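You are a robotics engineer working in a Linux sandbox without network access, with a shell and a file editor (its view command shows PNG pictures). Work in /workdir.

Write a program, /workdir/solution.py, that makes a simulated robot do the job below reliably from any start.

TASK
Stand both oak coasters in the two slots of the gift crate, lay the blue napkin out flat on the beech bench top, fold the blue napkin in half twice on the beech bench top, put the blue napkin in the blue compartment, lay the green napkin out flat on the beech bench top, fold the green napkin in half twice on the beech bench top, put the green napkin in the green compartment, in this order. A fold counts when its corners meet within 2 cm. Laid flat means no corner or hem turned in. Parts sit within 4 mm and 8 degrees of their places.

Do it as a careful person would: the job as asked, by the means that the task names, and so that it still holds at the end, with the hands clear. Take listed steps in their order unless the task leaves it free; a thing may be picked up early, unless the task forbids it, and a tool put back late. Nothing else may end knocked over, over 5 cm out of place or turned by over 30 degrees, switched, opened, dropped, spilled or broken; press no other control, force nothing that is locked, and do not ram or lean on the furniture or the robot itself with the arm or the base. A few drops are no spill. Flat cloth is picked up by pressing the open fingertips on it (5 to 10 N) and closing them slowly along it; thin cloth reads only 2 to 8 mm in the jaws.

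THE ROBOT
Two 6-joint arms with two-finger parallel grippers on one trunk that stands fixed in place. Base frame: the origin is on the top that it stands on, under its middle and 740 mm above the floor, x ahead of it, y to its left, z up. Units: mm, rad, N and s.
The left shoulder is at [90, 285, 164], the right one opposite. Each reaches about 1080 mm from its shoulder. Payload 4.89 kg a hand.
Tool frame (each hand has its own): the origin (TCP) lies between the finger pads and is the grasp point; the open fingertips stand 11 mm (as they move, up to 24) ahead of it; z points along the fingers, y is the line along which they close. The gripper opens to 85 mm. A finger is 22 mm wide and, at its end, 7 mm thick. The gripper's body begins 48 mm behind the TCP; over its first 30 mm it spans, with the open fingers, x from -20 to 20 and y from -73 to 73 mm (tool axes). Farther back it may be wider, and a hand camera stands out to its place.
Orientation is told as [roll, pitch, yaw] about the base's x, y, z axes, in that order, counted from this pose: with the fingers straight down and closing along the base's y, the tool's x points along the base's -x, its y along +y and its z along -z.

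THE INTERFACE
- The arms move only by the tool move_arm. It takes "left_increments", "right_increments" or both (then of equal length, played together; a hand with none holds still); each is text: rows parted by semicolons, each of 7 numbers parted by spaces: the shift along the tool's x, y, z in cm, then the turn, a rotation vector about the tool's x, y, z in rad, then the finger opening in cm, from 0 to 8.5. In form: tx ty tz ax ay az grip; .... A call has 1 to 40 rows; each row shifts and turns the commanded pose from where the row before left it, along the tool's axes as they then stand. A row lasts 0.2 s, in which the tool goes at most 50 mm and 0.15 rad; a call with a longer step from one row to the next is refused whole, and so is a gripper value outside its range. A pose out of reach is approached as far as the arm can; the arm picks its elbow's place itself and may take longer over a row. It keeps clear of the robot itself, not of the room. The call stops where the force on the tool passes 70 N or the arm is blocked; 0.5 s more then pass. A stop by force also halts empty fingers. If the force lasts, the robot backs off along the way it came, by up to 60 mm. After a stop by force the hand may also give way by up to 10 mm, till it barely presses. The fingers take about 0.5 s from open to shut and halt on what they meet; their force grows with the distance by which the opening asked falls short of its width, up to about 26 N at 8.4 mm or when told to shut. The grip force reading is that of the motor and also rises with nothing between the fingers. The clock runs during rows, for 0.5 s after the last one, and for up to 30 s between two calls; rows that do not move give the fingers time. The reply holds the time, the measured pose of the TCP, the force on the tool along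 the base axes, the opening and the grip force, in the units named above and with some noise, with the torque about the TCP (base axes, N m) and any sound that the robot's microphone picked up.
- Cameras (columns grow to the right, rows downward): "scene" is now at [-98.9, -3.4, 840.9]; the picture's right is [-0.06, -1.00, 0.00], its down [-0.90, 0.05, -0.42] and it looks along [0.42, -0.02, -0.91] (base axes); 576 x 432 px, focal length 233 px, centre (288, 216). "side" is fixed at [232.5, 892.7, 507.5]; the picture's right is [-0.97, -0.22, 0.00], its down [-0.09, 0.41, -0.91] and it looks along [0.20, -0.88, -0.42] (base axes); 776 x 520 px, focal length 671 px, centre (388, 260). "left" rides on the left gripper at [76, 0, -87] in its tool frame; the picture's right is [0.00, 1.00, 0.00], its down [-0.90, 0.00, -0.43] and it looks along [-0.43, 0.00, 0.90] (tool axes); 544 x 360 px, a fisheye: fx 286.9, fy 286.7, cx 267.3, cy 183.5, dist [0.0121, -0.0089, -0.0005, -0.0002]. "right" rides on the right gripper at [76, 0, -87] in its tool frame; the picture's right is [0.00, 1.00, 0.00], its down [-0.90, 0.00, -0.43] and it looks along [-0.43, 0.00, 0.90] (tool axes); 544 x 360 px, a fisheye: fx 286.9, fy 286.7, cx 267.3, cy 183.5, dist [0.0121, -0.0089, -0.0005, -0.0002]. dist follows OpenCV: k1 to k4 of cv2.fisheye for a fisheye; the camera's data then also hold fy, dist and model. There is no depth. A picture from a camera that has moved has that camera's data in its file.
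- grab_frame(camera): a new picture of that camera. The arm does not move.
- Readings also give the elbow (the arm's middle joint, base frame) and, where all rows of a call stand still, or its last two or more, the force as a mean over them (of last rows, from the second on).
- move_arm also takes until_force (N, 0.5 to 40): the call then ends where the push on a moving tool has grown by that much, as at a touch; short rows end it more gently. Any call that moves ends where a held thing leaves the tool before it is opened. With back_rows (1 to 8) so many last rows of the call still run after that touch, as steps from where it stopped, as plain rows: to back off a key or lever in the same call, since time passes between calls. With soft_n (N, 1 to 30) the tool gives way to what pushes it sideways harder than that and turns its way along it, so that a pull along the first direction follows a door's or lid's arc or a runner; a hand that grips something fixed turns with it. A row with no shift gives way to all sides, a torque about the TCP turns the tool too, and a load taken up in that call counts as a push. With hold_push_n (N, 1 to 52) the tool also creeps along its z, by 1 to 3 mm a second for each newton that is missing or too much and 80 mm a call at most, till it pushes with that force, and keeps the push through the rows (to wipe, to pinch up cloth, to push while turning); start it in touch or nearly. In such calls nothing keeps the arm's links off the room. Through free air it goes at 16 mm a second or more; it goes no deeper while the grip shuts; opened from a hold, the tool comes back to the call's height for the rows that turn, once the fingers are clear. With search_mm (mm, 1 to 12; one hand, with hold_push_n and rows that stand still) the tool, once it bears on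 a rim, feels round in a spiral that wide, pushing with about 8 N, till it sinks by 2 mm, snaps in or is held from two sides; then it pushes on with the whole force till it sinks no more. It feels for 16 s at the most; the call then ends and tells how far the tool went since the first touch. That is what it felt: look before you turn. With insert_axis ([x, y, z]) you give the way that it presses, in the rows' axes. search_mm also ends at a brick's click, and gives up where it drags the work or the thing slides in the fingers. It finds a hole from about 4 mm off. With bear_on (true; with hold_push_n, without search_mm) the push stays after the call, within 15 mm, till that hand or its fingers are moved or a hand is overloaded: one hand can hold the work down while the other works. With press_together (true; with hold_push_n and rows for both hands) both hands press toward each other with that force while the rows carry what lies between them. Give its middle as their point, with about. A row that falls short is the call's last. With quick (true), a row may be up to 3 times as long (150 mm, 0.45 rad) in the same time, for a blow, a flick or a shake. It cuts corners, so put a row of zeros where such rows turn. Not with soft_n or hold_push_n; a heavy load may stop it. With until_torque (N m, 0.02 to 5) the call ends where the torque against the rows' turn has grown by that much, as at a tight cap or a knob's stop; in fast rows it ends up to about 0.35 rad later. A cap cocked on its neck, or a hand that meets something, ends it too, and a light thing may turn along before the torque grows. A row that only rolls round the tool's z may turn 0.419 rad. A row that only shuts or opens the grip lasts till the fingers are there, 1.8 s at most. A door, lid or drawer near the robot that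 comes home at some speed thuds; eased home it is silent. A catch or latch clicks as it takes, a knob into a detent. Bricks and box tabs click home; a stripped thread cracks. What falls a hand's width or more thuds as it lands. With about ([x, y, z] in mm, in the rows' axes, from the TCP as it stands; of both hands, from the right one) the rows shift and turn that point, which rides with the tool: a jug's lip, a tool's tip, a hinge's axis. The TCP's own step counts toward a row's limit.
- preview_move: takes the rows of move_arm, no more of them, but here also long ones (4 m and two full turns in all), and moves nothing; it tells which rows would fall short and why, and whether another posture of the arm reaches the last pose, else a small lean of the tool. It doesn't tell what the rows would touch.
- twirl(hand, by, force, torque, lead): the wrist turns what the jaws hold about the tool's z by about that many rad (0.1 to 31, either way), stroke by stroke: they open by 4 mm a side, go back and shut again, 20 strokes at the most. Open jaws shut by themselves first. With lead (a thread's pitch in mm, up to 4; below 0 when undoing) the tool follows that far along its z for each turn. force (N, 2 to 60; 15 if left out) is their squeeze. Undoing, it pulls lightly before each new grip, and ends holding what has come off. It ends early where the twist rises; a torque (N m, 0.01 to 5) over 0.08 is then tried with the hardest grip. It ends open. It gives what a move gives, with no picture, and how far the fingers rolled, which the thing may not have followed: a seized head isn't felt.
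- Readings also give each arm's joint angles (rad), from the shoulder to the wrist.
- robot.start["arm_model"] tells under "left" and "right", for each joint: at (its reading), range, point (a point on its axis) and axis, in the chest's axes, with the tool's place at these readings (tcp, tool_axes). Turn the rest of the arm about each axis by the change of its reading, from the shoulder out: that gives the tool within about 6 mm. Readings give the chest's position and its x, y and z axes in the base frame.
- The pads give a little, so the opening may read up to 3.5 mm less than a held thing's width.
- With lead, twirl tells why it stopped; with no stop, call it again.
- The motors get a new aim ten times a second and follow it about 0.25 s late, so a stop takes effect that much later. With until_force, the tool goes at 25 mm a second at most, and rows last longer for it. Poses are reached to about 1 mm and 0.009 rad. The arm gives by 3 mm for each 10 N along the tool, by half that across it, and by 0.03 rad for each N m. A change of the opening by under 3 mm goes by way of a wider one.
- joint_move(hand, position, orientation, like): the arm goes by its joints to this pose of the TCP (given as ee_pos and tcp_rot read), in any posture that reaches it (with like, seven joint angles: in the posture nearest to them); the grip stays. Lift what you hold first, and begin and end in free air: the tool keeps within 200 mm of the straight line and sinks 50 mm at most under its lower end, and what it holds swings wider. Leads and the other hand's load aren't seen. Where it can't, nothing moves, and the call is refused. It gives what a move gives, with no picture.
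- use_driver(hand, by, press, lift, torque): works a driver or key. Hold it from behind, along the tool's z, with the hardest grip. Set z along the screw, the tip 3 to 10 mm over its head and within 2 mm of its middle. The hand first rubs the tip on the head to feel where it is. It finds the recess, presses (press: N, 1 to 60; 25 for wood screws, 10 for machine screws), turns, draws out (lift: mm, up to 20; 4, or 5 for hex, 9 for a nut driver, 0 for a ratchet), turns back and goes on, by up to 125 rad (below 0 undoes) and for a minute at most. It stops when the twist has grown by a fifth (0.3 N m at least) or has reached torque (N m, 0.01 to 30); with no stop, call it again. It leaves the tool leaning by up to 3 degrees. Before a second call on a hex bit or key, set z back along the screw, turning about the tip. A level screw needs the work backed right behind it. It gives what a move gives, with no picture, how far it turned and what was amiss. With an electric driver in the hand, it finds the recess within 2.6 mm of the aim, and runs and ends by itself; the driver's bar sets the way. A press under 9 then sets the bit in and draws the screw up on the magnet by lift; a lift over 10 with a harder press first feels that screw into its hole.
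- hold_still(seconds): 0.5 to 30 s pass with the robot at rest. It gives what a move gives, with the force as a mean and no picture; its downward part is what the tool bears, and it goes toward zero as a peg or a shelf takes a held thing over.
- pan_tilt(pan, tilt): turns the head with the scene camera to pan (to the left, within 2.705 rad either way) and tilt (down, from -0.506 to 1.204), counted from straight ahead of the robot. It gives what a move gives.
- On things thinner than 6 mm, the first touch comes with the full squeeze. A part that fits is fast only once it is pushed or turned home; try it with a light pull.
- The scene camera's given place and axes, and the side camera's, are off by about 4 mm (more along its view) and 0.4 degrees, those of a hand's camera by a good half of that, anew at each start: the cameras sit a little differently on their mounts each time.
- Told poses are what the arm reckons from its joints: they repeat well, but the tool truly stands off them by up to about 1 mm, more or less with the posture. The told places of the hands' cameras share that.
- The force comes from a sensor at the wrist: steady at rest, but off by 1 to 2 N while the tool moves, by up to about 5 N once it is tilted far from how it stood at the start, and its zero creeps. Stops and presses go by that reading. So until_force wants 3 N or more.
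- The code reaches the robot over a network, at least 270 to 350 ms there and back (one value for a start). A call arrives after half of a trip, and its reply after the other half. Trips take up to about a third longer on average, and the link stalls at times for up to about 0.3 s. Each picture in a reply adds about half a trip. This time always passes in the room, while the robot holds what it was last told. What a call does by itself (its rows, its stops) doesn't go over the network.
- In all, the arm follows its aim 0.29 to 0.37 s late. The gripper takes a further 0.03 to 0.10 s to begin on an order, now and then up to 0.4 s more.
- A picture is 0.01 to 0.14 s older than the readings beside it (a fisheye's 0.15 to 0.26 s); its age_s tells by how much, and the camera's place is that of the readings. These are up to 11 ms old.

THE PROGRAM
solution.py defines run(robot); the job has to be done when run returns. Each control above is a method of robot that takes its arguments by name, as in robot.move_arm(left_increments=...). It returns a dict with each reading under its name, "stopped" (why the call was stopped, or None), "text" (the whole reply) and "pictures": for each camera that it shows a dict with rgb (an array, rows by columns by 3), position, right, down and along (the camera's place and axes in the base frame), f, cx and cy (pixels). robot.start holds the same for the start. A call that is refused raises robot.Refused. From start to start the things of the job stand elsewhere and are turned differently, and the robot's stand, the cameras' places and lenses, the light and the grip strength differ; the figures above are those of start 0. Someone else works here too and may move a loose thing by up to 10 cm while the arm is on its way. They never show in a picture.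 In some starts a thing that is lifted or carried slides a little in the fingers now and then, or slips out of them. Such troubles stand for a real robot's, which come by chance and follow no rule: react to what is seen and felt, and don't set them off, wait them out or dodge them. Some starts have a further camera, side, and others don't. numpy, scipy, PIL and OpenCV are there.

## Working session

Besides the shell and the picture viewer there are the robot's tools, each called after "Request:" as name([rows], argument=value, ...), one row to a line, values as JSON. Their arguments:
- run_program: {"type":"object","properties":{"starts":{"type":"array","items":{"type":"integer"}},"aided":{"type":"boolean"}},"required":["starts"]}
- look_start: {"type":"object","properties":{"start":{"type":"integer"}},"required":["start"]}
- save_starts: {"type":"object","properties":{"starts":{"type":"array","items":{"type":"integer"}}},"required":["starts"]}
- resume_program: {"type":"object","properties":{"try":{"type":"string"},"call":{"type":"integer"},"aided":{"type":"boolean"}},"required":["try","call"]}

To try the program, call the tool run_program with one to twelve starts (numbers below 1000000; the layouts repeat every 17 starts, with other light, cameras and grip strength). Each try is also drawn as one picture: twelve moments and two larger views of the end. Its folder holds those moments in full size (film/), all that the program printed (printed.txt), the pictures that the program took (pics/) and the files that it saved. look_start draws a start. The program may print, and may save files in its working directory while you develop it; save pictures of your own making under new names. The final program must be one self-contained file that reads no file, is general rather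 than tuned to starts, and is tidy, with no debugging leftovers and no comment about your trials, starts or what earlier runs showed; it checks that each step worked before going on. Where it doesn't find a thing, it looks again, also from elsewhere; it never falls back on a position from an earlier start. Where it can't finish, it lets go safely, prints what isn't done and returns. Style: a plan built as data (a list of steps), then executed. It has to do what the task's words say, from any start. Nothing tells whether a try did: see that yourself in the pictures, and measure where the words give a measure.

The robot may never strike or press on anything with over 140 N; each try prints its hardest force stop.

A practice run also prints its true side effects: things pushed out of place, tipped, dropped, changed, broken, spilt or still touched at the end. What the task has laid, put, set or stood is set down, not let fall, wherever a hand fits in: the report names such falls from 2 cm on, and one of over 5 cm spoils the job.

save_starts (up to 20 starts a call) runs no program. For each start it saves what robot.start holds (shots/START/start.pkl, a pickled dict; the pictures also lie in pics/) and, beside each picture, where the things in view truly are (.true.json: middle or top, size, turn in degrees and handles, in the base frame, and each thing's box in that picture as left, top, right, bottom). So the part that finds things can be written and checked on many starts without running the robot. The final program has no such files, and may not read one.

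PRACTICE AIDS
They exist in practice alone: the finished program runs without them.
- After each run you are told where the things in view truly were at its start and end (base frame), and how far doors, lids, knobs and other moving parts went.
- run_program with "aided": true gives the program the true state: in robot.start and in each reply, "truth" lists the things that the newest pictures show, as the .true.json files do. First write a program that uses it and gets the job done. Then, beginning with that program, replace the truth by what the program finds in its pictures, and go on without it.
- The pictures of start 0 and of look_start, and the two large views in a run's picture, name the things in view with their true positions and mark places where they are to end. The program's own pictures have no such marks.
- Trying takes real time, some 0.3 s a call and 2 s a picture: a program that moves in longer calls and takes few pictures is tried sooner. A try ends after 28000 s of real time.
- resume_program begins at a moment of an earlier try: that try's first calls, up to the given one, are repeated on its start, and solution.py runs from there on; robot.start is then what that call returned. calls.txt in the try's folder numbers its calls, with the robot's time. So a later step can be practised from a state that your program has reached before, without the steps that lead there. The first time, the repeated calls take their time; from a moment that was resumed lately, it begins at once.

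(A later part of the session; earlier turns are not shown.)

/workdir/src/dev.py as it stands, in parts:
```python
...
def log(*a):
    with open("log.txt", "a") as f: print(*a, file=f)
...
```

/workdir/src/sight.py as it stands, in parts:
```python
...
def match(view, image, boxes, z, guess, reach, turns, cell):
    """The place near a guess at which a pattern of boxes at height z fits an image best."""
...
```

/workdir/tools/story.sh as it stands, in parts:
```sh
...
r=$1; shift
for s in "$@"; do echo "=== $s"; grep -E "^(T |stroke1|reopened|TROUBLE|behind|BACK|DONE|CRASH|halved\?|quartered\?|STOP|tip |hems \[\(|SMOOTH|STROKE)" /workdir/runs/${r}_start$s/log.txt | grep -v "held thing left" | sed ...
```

View /workdir/view/a.png

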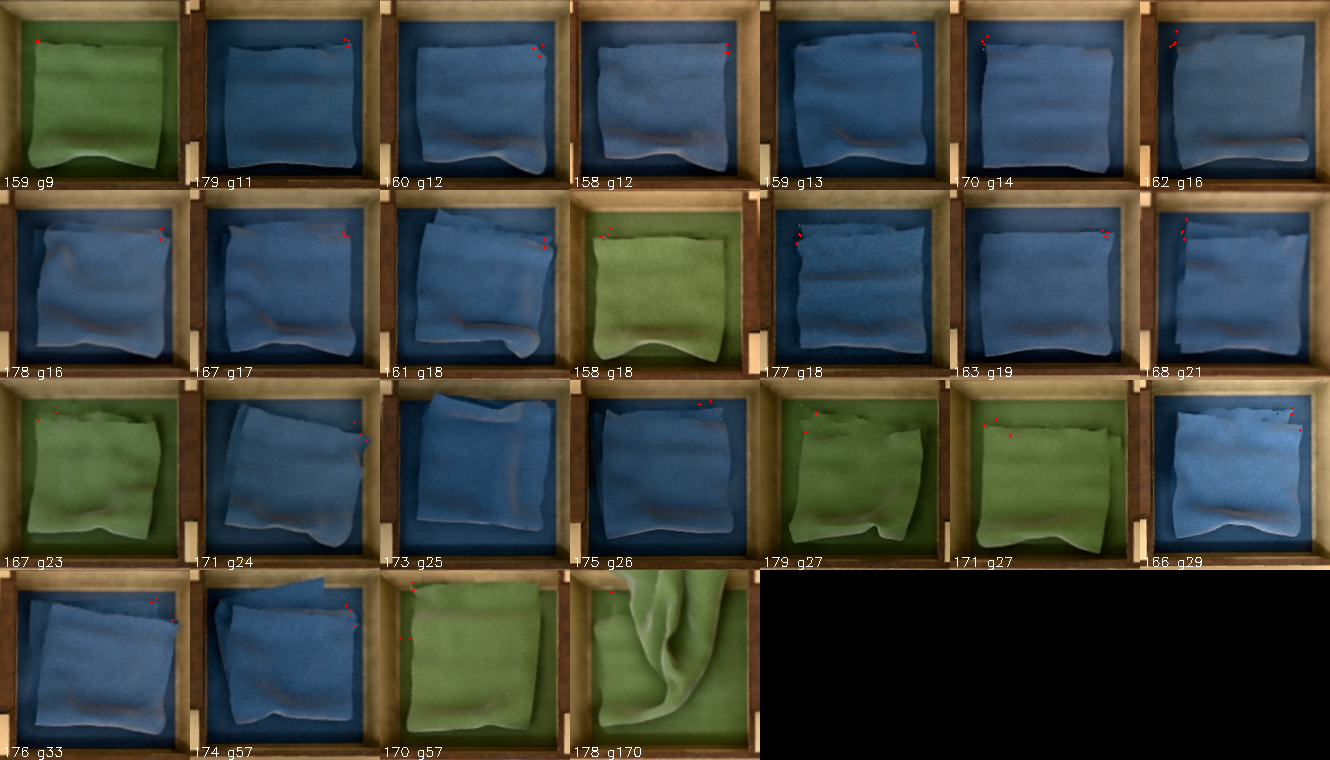

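```bash
cd /workdir; for r in 058 059 060 061; do for d in runs/${r}_start*; do if grep -q "^BACK" $d/log.txt 2>/dev/null; then echo "== $d"; sed -n '/^BACK/,$p' $d/log.txt | grep -E "^(BACK|DONE|TROUBLE|tip |hems \[\(|SMOOTH|STROKE|ACT fold|T flat|T halved|END|take:)" | sed -E 's/^tip .*/S/; s/^hems .*/H/; s/^SMOOTH.*/m/; s/^STROKE.*/k/; s/ call.*//; s/the (blue|green) napkin//; s/ open [0-9. ]+$//; s/^take: length ([0-9]+).*/len\1/; s/TROUBLE lay  out flat/TR/; s/DONE lay  out flat t/FLAT/; s/ACT fold  in half again t/F2/;  s/ACT fold  in half t/F1/; /^DONE fold/d' | tr '\n' ' ' | cut -c1-520; echo; grep -A3 -m1 "^BACK" $d/log.txt | grep -m1 ACT | sed 's/.* t /   began /'; fi; done; done
```

```text
== runs/059_start144
BACK from fold  in half again S len297 H m k k m H m FLAT 661.7 F1 661.7 T flat [[104,196,2],[103,-57,4],[354,197,1],[355,-57,1]] gap 357 T halved [[94,-70,1],[95,-72,6],[349,-70,2],[352,-72,3]] gap 258 F2 694.3 TROUBLE fold  in half again the lower layer did not come along BACK from fold  in half again S TR the right hand lost its hold S len288 H m FLAT 916.3 F1 916.3 T flat [[86,176,1],[112,-61,2],[339,196,1],[362,-55,3]] gap 360 T halved [[81,-45,5],[102,-64,3],[333,-71,1],[352,-72,3]] gap 272 BACK from fold  in

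   began 367.2 call 160
== runs/059_start145
BACK from fold  in half again S TR the pinch did not catch the cloth S len246 S len312 H m k END 8 t 1021.3 

   began 762.3 call 322
== runs/059_start146
BACK from fold  in half again S TR the napkin does not come open as it hangs S len273 H m k FLAT 587.9 F1 587.9 T flat [[102,-190,2],[104,51,1],[350,-193,10],[356,55,1]] gap 353 T halved [[98,69,4],[103,71,6],[353,66,1],[354,67,3]] gap 256 F2 618.9 DONE put  in its compartment t 725.6 S len315 H m k k m FLAT 938.2 F1 938.2 T flat [[115,-193,3],[100,58,6],[368,-170,1],[339,73,2]] gap 352 T halved [[94,73,1],[99,74,7],[350,69,2],[342,62,4]] gap 256 F2 968.0 END 10 t 1015.3 

   began 356.6 call 155
== runs/059_start148
BACK from put  in its compartment S len294 H m k m FLAT 776.8 F1 776.8 T flat [[111,-214,4],[112,24,1],[357,-194,5],[347,60,1]] gap 362 T halved [[92,73,1],[114,67,2],[349,67,1],[356,68,1]] gap 264 BACK from fold  in half S TR the left hand lost its hold H H m k m END 4 t 1008.9 

   began 590.0 call 294
== runs/059_start149
BACK from fold  in half again S len225 H m k k m H m FLAT 675.1 F1 675.1 T flat [[102,190,2],[117,-59,1],[355,202,1],[369,-44,1]] gap 355 T halved [[93,-71,1],[98,-74,4],[348,-74,1],[353,-69,1]] gap 260 BACK from fold  in half S len309 TR the right hand lost its hold S TR the napkin does not come open as it hangs S TR the pinch did not catch the cloth S len288 H m m END 4 t 1031.2 

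   began 378.8 call 158
== runs/059_start150
BACK from put  in its compartment S len288 H m k k m H m FLAT 730.6 F1 730.6 T flat [[99,-190,3],[109,56,6],[351,-206,1],[357,48,1]] gap 357 T halved [[98,69,1],[102,72,8],[354,72,1],[352,71,2]] gap 256 F2 761.8 BACK from fold  in half again S len309 H m k k m END 4 t 1022.4 

== runs/059_start151
BACK from fold  in half again S TR the pinch did not catch the cloth S TR the napkin does not come open as it hangs S len252 H m k m FLAT 672.3 F1 672.3 T flat [[107,-203,10],[107,47,5],[358,-196,1],[353,59,1]] gap 360 T halved [[93,53,1],[100,70,4],[348,67,3],[352,73,4]] gap 260 F2 703.5 BACK from fold  in half again S len282 H m k k m H END 4 t 1018.3 

   began 374.1 call 163
== runs/059_start152
BACK from put  in its compartment S TR the napkin does not come open as it hangs S TR the napkin does not come open as it hangs S len246 H m k k m H m k m k H m k k END 4 t 1014.3 

   began 412.6 call 172
== runs/059_start154
BACK from fold  in half again S len297 S len246 H m k m FLAT 927.6 F1 927.6 T flat [[107,200,1],[120,-42,3],[361,192,6],[354,-61,1]] gap 359 T halved [[82,-57,1],[112,-64,2],[340,-72,1],[349,-71,1]] gap 267 BACK from fold  in half S TR the pinch did not catch the cloth S len231 END 8 t 1055.6 

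   began 669.3 call 287
== runs/060_start161
BACK from fold  in half again END 8 t 830.4 

== runs/060_start162
BACK from fold  in half S len282 H m k k m END 8 t 846.5 

   began 636.9 call 276
== runs/060_start163
BACK from fold  in half again S len270 H m END 8 t 853.5 

   began 710.0 call 299
== runs/060_start164
BACK from fold  in half again S TR the napkin does not come open as it hangs S len315 S len294 H m k H m k k m H END 4 t 839.6 

   began 361.2 call 159
== runs/060_start165
BACK from fold  in half again S len234 S len261 H S len234 S len252 H S len321 END 4 t 836.7 

   began 414.4 call 182
== runs/061_start172
BACK from fold  in half again S TR the napkin does not come open as it hangs S TR the napkin does not come open as it hangs S len288 H m m FLAT 687.2 F1 687.2 T flat [[107,-200,4],[111,52,8],[359,-192,5],[353,62,1]] gap 359 T halved [[122,68,1],[99,61,6],[341,66,1],[345,74,1]] gap 246 F2 717.5 TROUBLE fold  in half again the lower layer did not come along BACK from fold  in half again S len291 H END 4 t 875.3 

   began 384.4 call 167
== runs/061_start174
BACK from fold  in half S len303 H m END 8 t 846.4 

   began 694.8 call 288
== runs/061_start177
BACK from fold  in half S len297 H m m H m FLAT 627.9 F1 627.9 T flat [[107,-193,1],[101,59,1],[353,-191,2],[352,57,1]] gap 355 T halved [[100,74,1],[100,76,2],[353,68,1],[353,69,1]] gap 253 F2 658.4 DONE put  in its compartment t 778.8 S len321 END 8 t 857.7 

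   began 382.2 call 178
== runs/061_start178
BACK from put  in its compartment S len234 END 8 t 871.5 
```

```bash
cd /workdir; grep -n "^SIDE" src/geo.py; cat > tools/fstat.py <<'E'
import re,sys,glob,json,numpy as np
def nums(s): return np.array([float(x) for x in s.split()])
rows=[]
for run in sys.argv[1:]:
    for d in sorted(glob.glob(f"runs/{run}_start*")):
        try: lines=open(d+"/log.txt").read().splitlines()
        except: continue
        cur=None; fl=None; n={}
        for line in lines:
            m=re.match(r"seen area ([\d.]+) quad (\[\[.*?\]\]) sides \[(.*?)\] dents \[(.*?)\]",line)
            if m: area=float(m[1]); dents=nums(m[4])
            m=re.match(r"flat\? spans \[(.*?)\] diagonals \[(.*?)\]",line)
            if m: fl=(nums(m[1]),nums(m[2]),area,dents)
            m=re.match(r"open hand \w+ (\w+)",line)
            if m: col=m[1]; n[col]=n.get(col,0)+1
            m=re.match(r"T (\w+)( \d+)? (\[\[.*\]\]) gap (\d+)",line)
            if m:
                c=np.array(json.loads(m[3]),float)
                if m[1]=="flat" and fl:
                    s=[np.linalg.norm(c[i,:2]-c[j,:2]) for i,j in((0,1),(2,3),(0,2),(1,3))]
                    cur=dict(name=d[5:8]+"_"+d.split("start")[1]+col[0]+str(n[col]),fl=fl,true=min(s),g1=None,g2=None,h=None,ok=None); rows.append(cur)
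                if m[1]=="halved" and cur: cur["g1"]=round(max(np.linalg.norm(c[0]-c[1]),np.linalg.norm(c[2]-c[3])))
                if m[1]=="swept" and cur: cur["g2"]=int(m[4])
            m=re.match(r"halved\? \[(.*?)\] \[(.*?)\] \[(.*?)\]",line)
            if m and cur and cur["h"] is None: cur["h"]="%4.1f %4.1f %4.1f %4.1f"%(nums(m[1]).max(),*nums(m[2]),nums(m[3]).max())
rows.sort(key=lambda r:r["fl"][0].min())
for r in rows: print(r["name"],"min %.0f max %.0f dia %2.0f area %.2f dent %2.0f"%(r["fl"][0].min(),r["fl"][0].max(),np.ptp(r["fl"][1]),r["fl"][2],r["fl"][3].max()),"| true %.0f"%r["true"],"g1",r["g1"],"| h",r["h"],"| g2",r["g2"])
E
python3 tools/fstat.py 059 060 061
```

```text
14:SIDE = 250.0  # of a napkin
059_154g2 min 236 max 255 dia 14 area 0.98 dent  6 | true 235 g1 31 | h  9.6 14.5  2.5 15.4 | g2 None
061_177b1 min 237 max 247 dia 13 area 0.95 dent  9 | true 241 g1 18 | h 15.2  6.7  1.0  8.6 | g2 None
061_172b2 min 238 max 251 dia 11 area 0.98 dent  6 | true 242 g1 25 | h  6.4 -3.4  1.5 11.9 | g2 None
061_170g1 min 239 max 250 dia 10 area 0.98 dent  6 | true 247 g1 9 | h  4.1  5.0  1.9  7.9 | g2 47
061_168b1 min 239 max 243 dia  8 area 0.93 dent  4 | true 249 g1 12 | h  7.6  2.1 -1.0  9.6 | g2 30
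060_162g1 min 240 max 251 dia 11 area 0.95 dent  9 | true 235 g1 38 | h  5.2 17.2  9.2 16.4 | g2 None
061_172b1 min 240 max 250 dia 23 area 0.97 dent  7 | true 240 g1 6 | h  6.4  6.4  2.8  5.3 | g2 54
060_165b1 min 240 max 244 dia  4 area 0.93 dent  7 | true 247 g1 3 | h  8.7 -4.2  0.1  6.9 | g2 20
060_158g1 min 241 max 250 dia 24 area 0.96 dent  6 | true 241 g1 14 | h  4.9 12.0  1.4  6.5 | g2 14
059_151b2 min 241 max 252 dia 13 area 0.98 dent  5 | true 246 g1 19 | h  4.9  6.7  1.4  6.6 | g2 None
060_161g1 min 241 max 249 dia 10 area 0.96 dent  5 | true 242 g1 13 | h  4.9  3.3  4.9  9.2 | g2 26
061_178b1 min 241 max 249 dia  6 area 0.94 dent  7 | true 242 g1 13 | h  8.0  0.6  2.0  5.9 | g2 20
061_179g1 min 241 max 250 dia  4 area 0.98 dent 10 | true 239 g1 15 | h  1.1  3.7  2.0  9.7 | g2 16
061_178g1 min 242 max 250 dia 12 area 0.96 dent  6 | true 247 g1 6 | h  4.6  2.2  0.5  3.9 | g2 16
059_153g1 min 242 max 256 dia 12 area 0.99 dent  8 | true 246 g1 11 | h  3.1  9.0  5.6  7.7 | g2 None
059_144b1 min 242 max 249 dia  0 area 0.98 dent  6 | true 244 g1 10 | h  8.5  1.0  0.3  4.1 | g2 None
059_148b2 min 242 max 253 dia 22 area 0.96 dent  5 | true 238 g1 23 | h  7.6 12.0  3.9  7.2 | g2 None
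059_152b1 min 242 max 251 dia  5 area 0.99 dent  4 | true 243 g1 13 | h  5.4  7.9 -0.0  9.4 | g2 None
061_174g1 min 242 max 250 dia 20 area 0.97 dent  5 | true 244 g1 15 | h 17.7  9.0  0.1  6.4 | g2 None
060_157b1 min 242 max 248 dia 21 area 0.96 dent  6 | true 234 g1 41 | h None | g2 None
060_163g1 min 242 max 248 dia  8 area 0.95 dent 10 | true 241 g1 2 | h  5.0  0.8  2.8  8.8 | g2 14
061_170b1 min 243 max 251 dia  7 area 0.99 dent  4 | true 246 g1 10 | h  2.1  7.3  1.5  3.3 | g2 11
059_146b1 min 243 max 249 dia 13 area 0.97 dent  7 | true 245 g1 27 | h 10.1  3.6 -0.3  5.1 | g2 None
059_154b1 min 243 max 253 dia  6 area 1.00 dent  7 | true 240 g1 9 | h  4.0  5.8  1.8  5.4 | g2 None
059_151b1 min 243 max 250 dia  5 area 0.97 dent  7 | true 243 g1 6 | h  3.1  1.1  1.5  3.5 | g2 None
059_144b3 min 243 max 248 dia  7 area 0.97 dent  7 | true 238 g1 28 | h  2.5 15.5  0.6 15.8 | g2 None
060_159b1 min 243 max 253 dia  8 area 0.99 dent  5 | true 247 g1 11 | h  3.1  5.0  1.9  4.7 | g2 20
061_173b1 min 243 max 252 dia  8 area 0.97 dent  4 | true 245 g1 11 | h  3.8  6.0  1.6  3.7 | g2 23
060_167g1 min 243 max 250 dia 13 area 0.97 dent  5 | true 247 g1 4 | h  4.1  4.7  1.9  5.4 | g2 16
060_158b1 min 244 max 250 dia  8 area 0.98 dent  4 | true 249 g1 8 | h  4.4  2.3  2.0  3.9 | g2 17
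059_149b1 min 244 max 254 dia  8 area 0.97 dent  5 | true 245 g1 4 | h  1.7  5.1  3.3  5.0 | g2 None
060_164b1 min 244 max 251 dia  7 area 0.99 dent  4 | true 246 g1 6 | h  3.2  2.0  1.3  4.9 | g2 20
059_145b1 min 244 max 250 dia  9 area 0.98 dent  5 | true 247 g1 14 | h  3.4  1.3  0.9  4.6 | g2 None
059_150b2 min 244 max 249 dia  8 area 0.96 dent  4 | true 246 g1 9 | h  7.5 -0.2  1.0  6.5 | g2 None
059_146b2 min 244 max 248 dia  4 area 0.97 dent  7 | true 241 g1 6 | h  2.5  5.9  2.6  7.1 | g2 None
059_150b1 min 244 max 250 dia  8 area 0.98 dent  5 | true 249 g1 4 | h  5.1  2.2  1.8  5.0 | g2 None
061_171g1 min 244 max 252 dia 15 area 0.98 dent  9 | true 241 g1 13 | h  3.9  5.6  1.8  9.5 | g2 25
060_166b1 min 244 max 252 dia 16 area 0.97 dent  9 | true 243 g1 12 | h  2.3  5.9  2.8  7.9 | g2 12
061_171b1 min 244 max 250 dia 10 area 0.97 dent  5 | true 246 g1 7 | h  4.4  4.4  1.2  5.3 | g2 19
061_179b1 min 244 max 251 dia 12 area 0.98 dent  4 | true 244 g1 8 | h  5.4  3.1  0.1  5.1 | g2 14
060_161b1 min 244 max 255 dia  4 area 1.00 dent  3 | true 245 g1 11 | h  0.4  7.0  3.8  4.6 | g2 12
061_177b2 min 244 max 248 dia  9 area 0.97 dent  7 | true 246 g1 2 | h  1.7  2.4  2.0  6.5 | g2 22
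059_154g1 min 245 max 254 dia 16 area 1.00 dent  8 | true 244 g1 8 | h  0.0  9.0  2.6  9.0 | g2 None
059_144b2 min 245 max 250 dia  3 area 0.98 dent  5 | true 250 g1 5 | h  4.7  3.1  1.1  3.6 | g2 None
059_147g1 min 245 max 254 dia  5 area 0.99 dent  4 | true 243 g1 13 | h  1.6  6.8  1.4  4.8 | g2 None
060_163b1 min 245 max 251 dia 13 area 0.97 dent  4 | true 251 g1 11 | h  8.5  5.4  2.0  7.6 | g2 16
061_176b1 min 245 max 255 dia  6 area 0.99 dent  4 | true 248 g1 11 | h  1.4  5.1  2.2  4.6 | g2 20
060_162b1 min 245 max 254 dia  1 area 1.00 dent  3 | true 245 g1 7 | h  1.5  5.1  3.2  3.5 | g2 19
061_176g1 min 245 max 250 dia  4 area 0.99 dent  6 | true 244 g1 11 | h  2.4  4.9  1.2  4.7 | g2 12
060_166g1 min 245 max 254 dia 16 area 0.99 dent  7 | true 244 g1 18 | h  4.0  9.8  2.7  6.1 | g2 19
060_160b1 min 246 max 251 dia  2 area 0.99 dent  3 | true 249 g1 5 | h  1.8  3.3  1.9  4.7 | g2 16
060_167b1 min 246 max 249 dia 10 area 0.98 dent  5 | true 248 g1 3 | h  5.5  3.1  1.0  6.4 | g2 14
061_174b1 min 246 max 251 dia  5 area 0.99 dent  3 | true 251 g1 21 | h  7.0  9.2  1.2  7.2 | g2 43
059_147b1 min 246 max 251 dia 12 area 0.99 dent  6 | true 249 g1 6 | h  3.0  9.5  2.5  6.7 | g2 None
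060_159g1 min 247 max 248 dia 20 area 0.97 dent  7 | true 244 g1 8 | h  5.7  7.7  3.2  6.0 | g2 11
059_153b1 min 247 max 252 dia  8 area 1.01 dent  6 | true 249 g1 5 | h  0.8  5.1  4.4  4.8 | g2 None
059_149b2 min 247 max 252 dia  7 area 0.98 dent  8 | true 246 g1 7 | h  5.0 11.5  2.3 11.5 | g2 None
061_175b1 min 247 max 250 dia  9 area 0.99 dent  5 | true 247 g1 21 | h 12.4  6.8  1.9  4.8 | g2 20
059_145g1 min 247 max 250 dia  1 area 0.98 dent  5 | true 244 g1 18 | h  2.8  3.6  2.4  4.7 | g2 None
059_148b1 min 248 max 253 dia  6 area 1.00 dent  6 | true 247 g1 6 | h  1.1  4.8  2.6  5.5 | g2 None
059_146g1 min 248 max 250 dia 14 area 0.99 dent  9 | true 239 g1 11 | h  0.8  6.7  2.1  8.6 | g2 None
```

```bash
cd /workdir; for r in 059 060 061; do for d in runs/${r}_start*; do echo -n "${d:5:3}_${d: -3}: "; grep -E "^(lowered|floor|DONE stand|TROUBLE stand)" $d/log.txt | sed -E 's/^lowered \[ *([-0-9.]+) +([-0-9.]+) *\] to ([-0-9.]+).*/(\1 \2 >\3)/; s/^floor.*/FLOOR/; s/^DONE.*/|/; s/^TROUBLE.*/TR/' | tr '\n' ' ' | cut -c1-260; echo; done; done; grep -E "^(lowered|crate|grasp)" runs/061_start177/log.txt runs/061_start173/log.txt | cut -c1-190 | head -50
```

```text
059_144: (-1. 0. >17.8) (-1. -1.3 >-23.4) | (-1. 0. >-22.6) | 

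059_145: (-1. 0. >-29.6) | (-1. 0. >11.6) (-1. -1.3 >11.8) (-1. 1.3 >-31.3) | 

059_146: (-1. 0. >-31.3) | (-1. 0. >-29.8) | 

059_147: (-1. 0. >11.3) (-1. -1.3 >-31.0) | (-1. 0. >12.7) (-1. -1.3 >-30.4) | 

059_148: (-1. 0. >15.6) (-1. -1.3 >-24.3) | (-1. 0. >5.5) (-4. 0. >5.1) (2. 0. >2.0) (-7. 0. >3.6) (5. 0. >-0.2) (-1. -1.3 >0.8) (-4. -1.3 >1.6) (2. -1.3 >-1.2) (-7. -1.3 >1.0) (5. -1.3 >-3.4) (-1. 1.3 >-2.3) (-4. 1.3 >-1.3) (2. 1.3 >-3.8) (-7. 1.3 >-2.3) (5. 1.3 >-5.9

059_149: (-1. 0. >-24.7) | (-1. 0. >-22.3) | 

059_150: (-1. 0. >14.3) (-1. -1.3 >14.0) (-1. 1.3 >14.1) (-1. -2.6 >14.1) (-1. 2.6 >14.0) (-1. 0.7 >14.3) (-1. -0.7 >-28.4) | (-1. 0. >-29.0) | 

059_151: (-1. 0. >4.5) (-4. 0. >2.7) (2. 0. >-0.4) (-7. 0. >1.3) TR | (-1. 0. >12.8) (-1. -1.3 >13.1) (-1. 1.3 >-22.2) | 

059_152: (-1. 0. >-22.1) | (-1. 0. >-7.1) (-4. 0. >-5.5) (2. 0. >-28.9) | 

059_153: (-1. 0. >-30.3) | (-1. 0. >-28.7) | 

059_154: (-1. 0. >11.6) (-1. -1.3 >-29.7) | (-1. 0. >-29.3) | 

059_155: (-1. 0. >12.2) (-1. -1.3 >-30.2) | TR TR TR TR TR 

060_156: FLOOR TR FLOOR TR FLOOR TR FLOOR TR TR 

060_157: (-1. 0. >-29.7) | (-1. 0. >12.5) (-1. -1.3 >12.8) (-1. 1.3 >-29.1) | 

060_158: (-1. 0. >-30.8) | (-1. 0. >-7.7) FLOOR (-1. 0. >-29.2) | 

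060_159: FLOOR (-1. 0. >-28.9) | FLOOR (-1. 0. >-30.1) | 

060_160: (-1. 0. >-26.5) | (-1. 0. >-29.2) | 

060_161: (-1. 0. >10.6) (-1. -1.3 >10.6) (-1. 1.3 >10.8) (-1. -2.6 >11.0) (-1. 2.6 >10.6) FLOOR (-1. 0. >10.4) (-1. -1.3 >-30.8) | (-1. 0. >-29.7) | 

060_162: FLOOR (-1. 0. >11.2) (-1. -1.3 >-30.6) | FLOOR (-1. 0. >12.3) (-1. -1.3 >-29.6) | 

060_163: (-1. 0. >22.5) (-1. -1.3 >-18.5) | (-1. 0. >-30.4) | 

060_164: (-1. 0. >-29.9) | (-1. 0. >10.6) (-1. -1.3 >10.4) (-1. 1.3 >-31.8) | 

060_165: FLOOR (-1. 0. >-29.9) | FLOOR (-1. 0. >-28.7) | 

060_166: (-1. 0. >-30.9) | (-1. 0. >-30.2) | 

060_167: (-1. 0. >10.6) (-1. -1.3 >10.4) (-1. 1.3 >10.4) (-1. -2.6 >10.2) (-1. 2.6 >10.4) FLOOR (-1. 0. >10.2) (-1. -1.3 >-31.3) | (-1. 0. >12.3) (-1. -1.3 >-29.5) | 

061_168: FLOOR (-1. 0. >-30.0) | FLOOR (-1. 0. >-29.6) | 

061_169: (-1. 0. >10.2) (-1. -1.3 >10.3) (-1. 1.3 >10.6) (-1. -2.6 >10.3) (-1. 2.6 >10.1) FLOOR (-1. 0. >6.6) (-4. 0. >7.2) (2. 0. >5.9) (-7. 0. >6.3) (5. 0. >3.8) TR (-1. 0. >-30.6) | TR TR TR TR TR 

061_170: (-1. 0. >10.8) (-1. -1.3 >-30.0) | (-1. 0. >-24.4) | 

061_171: (-1. 0. >-30.5) | (-1. 0. >-31.9) | 

061_172: (-1. 0. >-31.1) | (-1. 0. >-25.6) | 

061_173: (-1. 0. >-6.7) FLOOR (-1. 0. >-6.2) (-4. 0. >-5.3) (2. 0. >-29.5) | (-1. 0. >12.2) (-1. -1.3 >12.4) (-1. 1.3 >-28.7) | 

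061_174: FLOOR (-1. 0. >-30.4) | FLOOR (-1. 0. >-29.8) | 

061_175: (-1. 0. >-25.7) | (-1. 0. >-17.0) | 

061_176: (-1. 0. >-30.0) | (-1. 0. >13.2) (-1. -1.3 >-28.7) | 

061_177: (-1. 0. >-25.4) | (-1. 0. >12.9) (-1. -1.3 >12.5) (-1. 1.3 >12.8) (-1. -2.6 >12.9) (-1. 2.6 >12.9) FLOOR (-1. 0. >-29.8) | 

061_178: (-1. 0. >-30.3) | (-1. 0. >-30.2) | 

061_179: (-1. 0. >12.9) (-1. -1.3 >-29.2) | (-1. 0. >12.5) (-1. -1.3 >-26.3) | 

runs/061_start177/log.txt:crate [474.3 -26.8] 0.0 deg, scores 1.38 0.79 true [([475.0, -25.0, 18.0], 0.0, 0)]
runs/061_start177/log.txt:crate [475.1 -26. ] 0.0 deg, scores 1.41 0.86 true [([475.0, -25.0, 18.0], 0.0, 0)]
runs/061_start177/log.txt:crate [474.  -26.3] 0.0 deg, scores 1.41 0.85 true [([475.0, -25.0, 18.0], 0.0, 0)]
runs/061_start177/log.txt:grasp t 29.5 L [606, 399, 96] o10.0 f[0, 0, 0] TRUE [([607.0,343.0,53.0],-1.0,0),([609.0,399.0,53.0],-2.0,0)]
runs/061_start177/log.txt:crate [474.4 -26. ] 0.0 deg, scores 1.41 0.63 true [([475.0, -25.0, 18.0], 0.0, 0)]
runs/061_start177/log.txt:lowered [-1.  0.] to -25.4 t 46.0 L [473, -38, 99] o10.0 f[0, 0, 0] TRUE [([607.0,343.0,53.0],-1.0,0),([476.0,-38.0,51.0],0.0,0)]
runs/061_start177/log.txt:crate [474.5 -25.8] 0.1 deg, scores 1.41 0.76 true [([475.0, -25.0, 18.0], 0.0, 0)]
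runs/061_start177/log.txt:crate [474.5 -25.8] 0.1 deg, scores 1.41 0.76 true [([475.0, -25.0, 18.0], 0.0, 0)]
runs/061_start177/log.txt:grasp t 68.4 L [603, 343, 96] o10.0 f[0, 0, 0] TRUE [([607.0,343.0,53.0],-1.0,0),([476.0,-37.0,51.0],0.0,0)]
runs/061_start177/log.txt:crate [474.5 -25.8] 0.1 deg, scores 1.41 0.57 true [([475.0, -25.0, 18.0], 0.0, 0)]
runs/061_start177/log.txt:lowered [-1.  0.] to 12.9 t 82.4 L [494, -14, 133] o10.0 f[0, 1, 0] TRUE [([486.0,-13.0,91.0],0.0,17),([476.0,-37.0,51.0],0.0,0)]
runs/061_start177/log.txt:lowered [-1.  -1.3] to 12.5 t 86.4 L [494, -14, 133] o10.0 f[1, 0, 0] TRUE [([486.0,-14.0,91.0],0.0,17),([476.0,-37.0,51.0],0.0,0)]
runs/061_start177/log.txt:lowered [-1.   1.3] to 12.8 t 92.1 L [495, -13, 133] o10.0 f[1, 0, 0] TRUE [([486.0,-13.0,91.0],0.0,17),([476.0,-37.0,51.0],0.0,0)]
runs/061_start177/log.txt:lowered [-1.  -2.6] to 12.9 t 96.2 L [495, -16, 133] o10.0 f[1, 0, 0] TRUE [([486.0,-16.0,91.0],0.0,17),([476.0,-37.0,51.0],0.0,0)]
runs/061_start177/log.txt:lowered [-1.   2.6] to 12.9 t 100.2 L [494, -11, 133] o10.0 f[1, 0, 0] TRUE [([486.0,-11.0,91.0],0.0,17),([476.0,-37.0,51.0],0.0,0)]
runs/061_start177/log.txt:grasp t 112.5 L [474, 82, 94] o10.0 f[0, 0, 0] TRUE [([479.0,83.0,51.0],0.0,0),([476.0,-37.0,51.0],0.0,0)]
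runs/061_start177/log.txt:crate [474.3 -25.9] 0.2 deg, scores 1.41 0.56 true [([475.0, -25.0, 18.0], 0.0, 0)]
runs/061_start177/log.txt:lowered [-1.  0.] to -29.8 t 128.0 L [472, -13, 94] o10.0 f[-1, 0, 1] TRUE [([477.0,-13.0,52.0],0.0,1),([476.0,-37.0,51.0],0.0,0)]
runs/061_start177/log.txt:crate [474.6 -26.9] 0.0 deg, scores 1.41 0.62 true [([475.0, -26.0, 18.0], 0.0, 0)]
runs/061_start177/log.txt:crate [474.7 -27. ] 0.0 deg, scores 1.41 0.62 true [([475.0, -26.0, 18.0], 0.0, 0)]
runs/061_start177/log.txt:crate [474.5 -26.9] 0.1 deg, scores 1.43 0.62 true [([475.0, -26.0, 18.0], 0.0, 0)]
runs/061_start177/log.txt:crate [474.7 -26.8] 0.1 deg, scores 1.43 0.62 true [([475.0, -26.0, 18.0], 0.0, 0)]
runs/061_start173/log.txt:crate [ 477.3 -122.9] 0.2 deg, scores 1.42 0.81 true [([475.0, -125.0, 18.0], 0.0, 0)]
runs/061_start173/log.txt:crate [ 473.9 -129.1] 0.1 deg, scores 1.42 0.87 true [([475.0, -125.0, 18.0], 0.0, 0)]
runs/061_start173/log.txt:crate [ 475.3 -126. ] 0.2 deg, scores 1.42 0.87 true [([475.0, -125.0, 18.0], 0.0, 0)]
runs/061_start173/log.txt:grasp t 28.7 L [502, 389, 96] o10.1 f[0, -1, 1] TRUE [([473.0,341.0,53.0],-27.0,0),([498.0,391.0,53.0],-27.0,0)]
runs/061_start173/log.txt:crate [ 475.7 -125.2] 0.3 deg, scores 1.42 0.68 true [([475.0, -125.0, 18.0], 0.0, 0)]
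runs/061_start173/log.txt:lowered [-1.  0.] to -6.7 t 44.4 L [480, -137, 117] o10.1 f[1, 0, 0] TRUE [([473.0,341.0,53.0],-27.0,0),([474.0,-137.0,74.0],0.0,3)]
runs/061_start173/log.txt:grasp t 57.9 L [475, -17, 94] o10.1 f[0, -1, 0] TRUE [([473.0,341.0,53.0],-27.0,0),([471.0,-17.0,51.0],0.0,0)]
runs/061_start173/log.txt:crate [ 475.7 -125.9] 0.3 deg, scores 1.42 0.67 true [([475.0, -125.0, 18.0], 0.0, 0)]
runs/061_start173/log.txt:lowered [-1.  0.] to -6.2 t 71.8 L [479, -138, 118] o10.1 f[1, 1, 0] TRUE [([473.0,341.0,53.0],-27.0,0),([474.0,-138.0,75.0],0.0,3)]
runs/061_start173/log.txt:lowered [-4.  0.] to -5.3 t 77.7 L [480, -138, 118] o10.1 f[0, 1, 0] TRUE [([473.0,341.0,53.0],-27.0,0),([472.0,-138.0,76.0],0.0,7)]
runs/061_start173/log.txt:lowered [2. 0.] to -29.5 t 85.2 L [477, -137, 94] o10.1 f[-1, 0, 1] TRUE [([473.0,341.0,53.0],-27.0,0),([474.0,-138.0,51.0],0.0,0)]
runs/061_start173/log.txt:crate [ 475.6 -126.1] 0.2 deg, scores 1.42 0.80 true [([475.0, -125.0, 18.0], 0.0, 0)]
runs/061_start173/log.txt:crate [ 475.6 -126.1] 0.2 deg, scores 1.42 0.80 true [([475.0, -125.0, 18.0], 0.0, 0)]
runs/061_start173/log.txt:grasp t 107.2 L [473, 339, 97] o10.1 f[0, 0, 0] TRUE [([472.0,340.0,53.0],-27.0,0),([474.0,-138.0,51.0],0.0,0)]
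runs/061_start173/log.txt:crate [ 475.7 -125.6] 0.2 deg, scores 1.42 0.68 true [([475.0, -125.0, 18.0], 0.0, 0)]
runs/061_start173/log.txt:lowered [-1.  0.] to 12.2 t 121.5 L [496, -114, 132] o10.1 f[0, 1, 0] TRUE [([481.0,-114.0,91.0],0.0,17),([474.0,-138.0,51.0],0.0,0)]
runs/061_start173/log.txt:lowered [-1.  -1.3] to 12.4 t 125.4 L [496, -115, 132] o10.1 f[-1, 2, 0] TRUE [([481.0,-115.0,91.0],0.0,17),([474.0,-138.0,51.0],0.0,0)]
runs/061_start173/log.txt:lowered [-1.   1.3] to -28.7 t 132.2 L [475, -112, 95] o10.1 f[0, -1, 2] TRUE [([474.0,-112.0,51.0],0.0,1),([474.0,-138.0,51.0],0.0,0)]
runs/061_start173/log.txt:crate [ 475.8 -125.9] 0.1 deg, scores 1.42 0.66 true [([475.0, -125.0, 18.0], 0.0, 0)]
runs/061_start173/log.txt:crate [ 475.9 -126.1] 0.2 deg, scores 1.42 0.66 true [([475.0, -125.0, 18.0], 0.0, 0)]
runs/061_start173/log.txt:crate [ 476.  -126.3] 0.2 deg, scores 1.43 0.65 true [([475.0, -125.0, 18.0], 0.0, 0)]
runs/061_start173/log.txt:crate [ 475.1 -126.4] 0.2 deg, scores 1.43 0.66 true [([475.0, -125.0, 18.0], 0.0, 0)]
```

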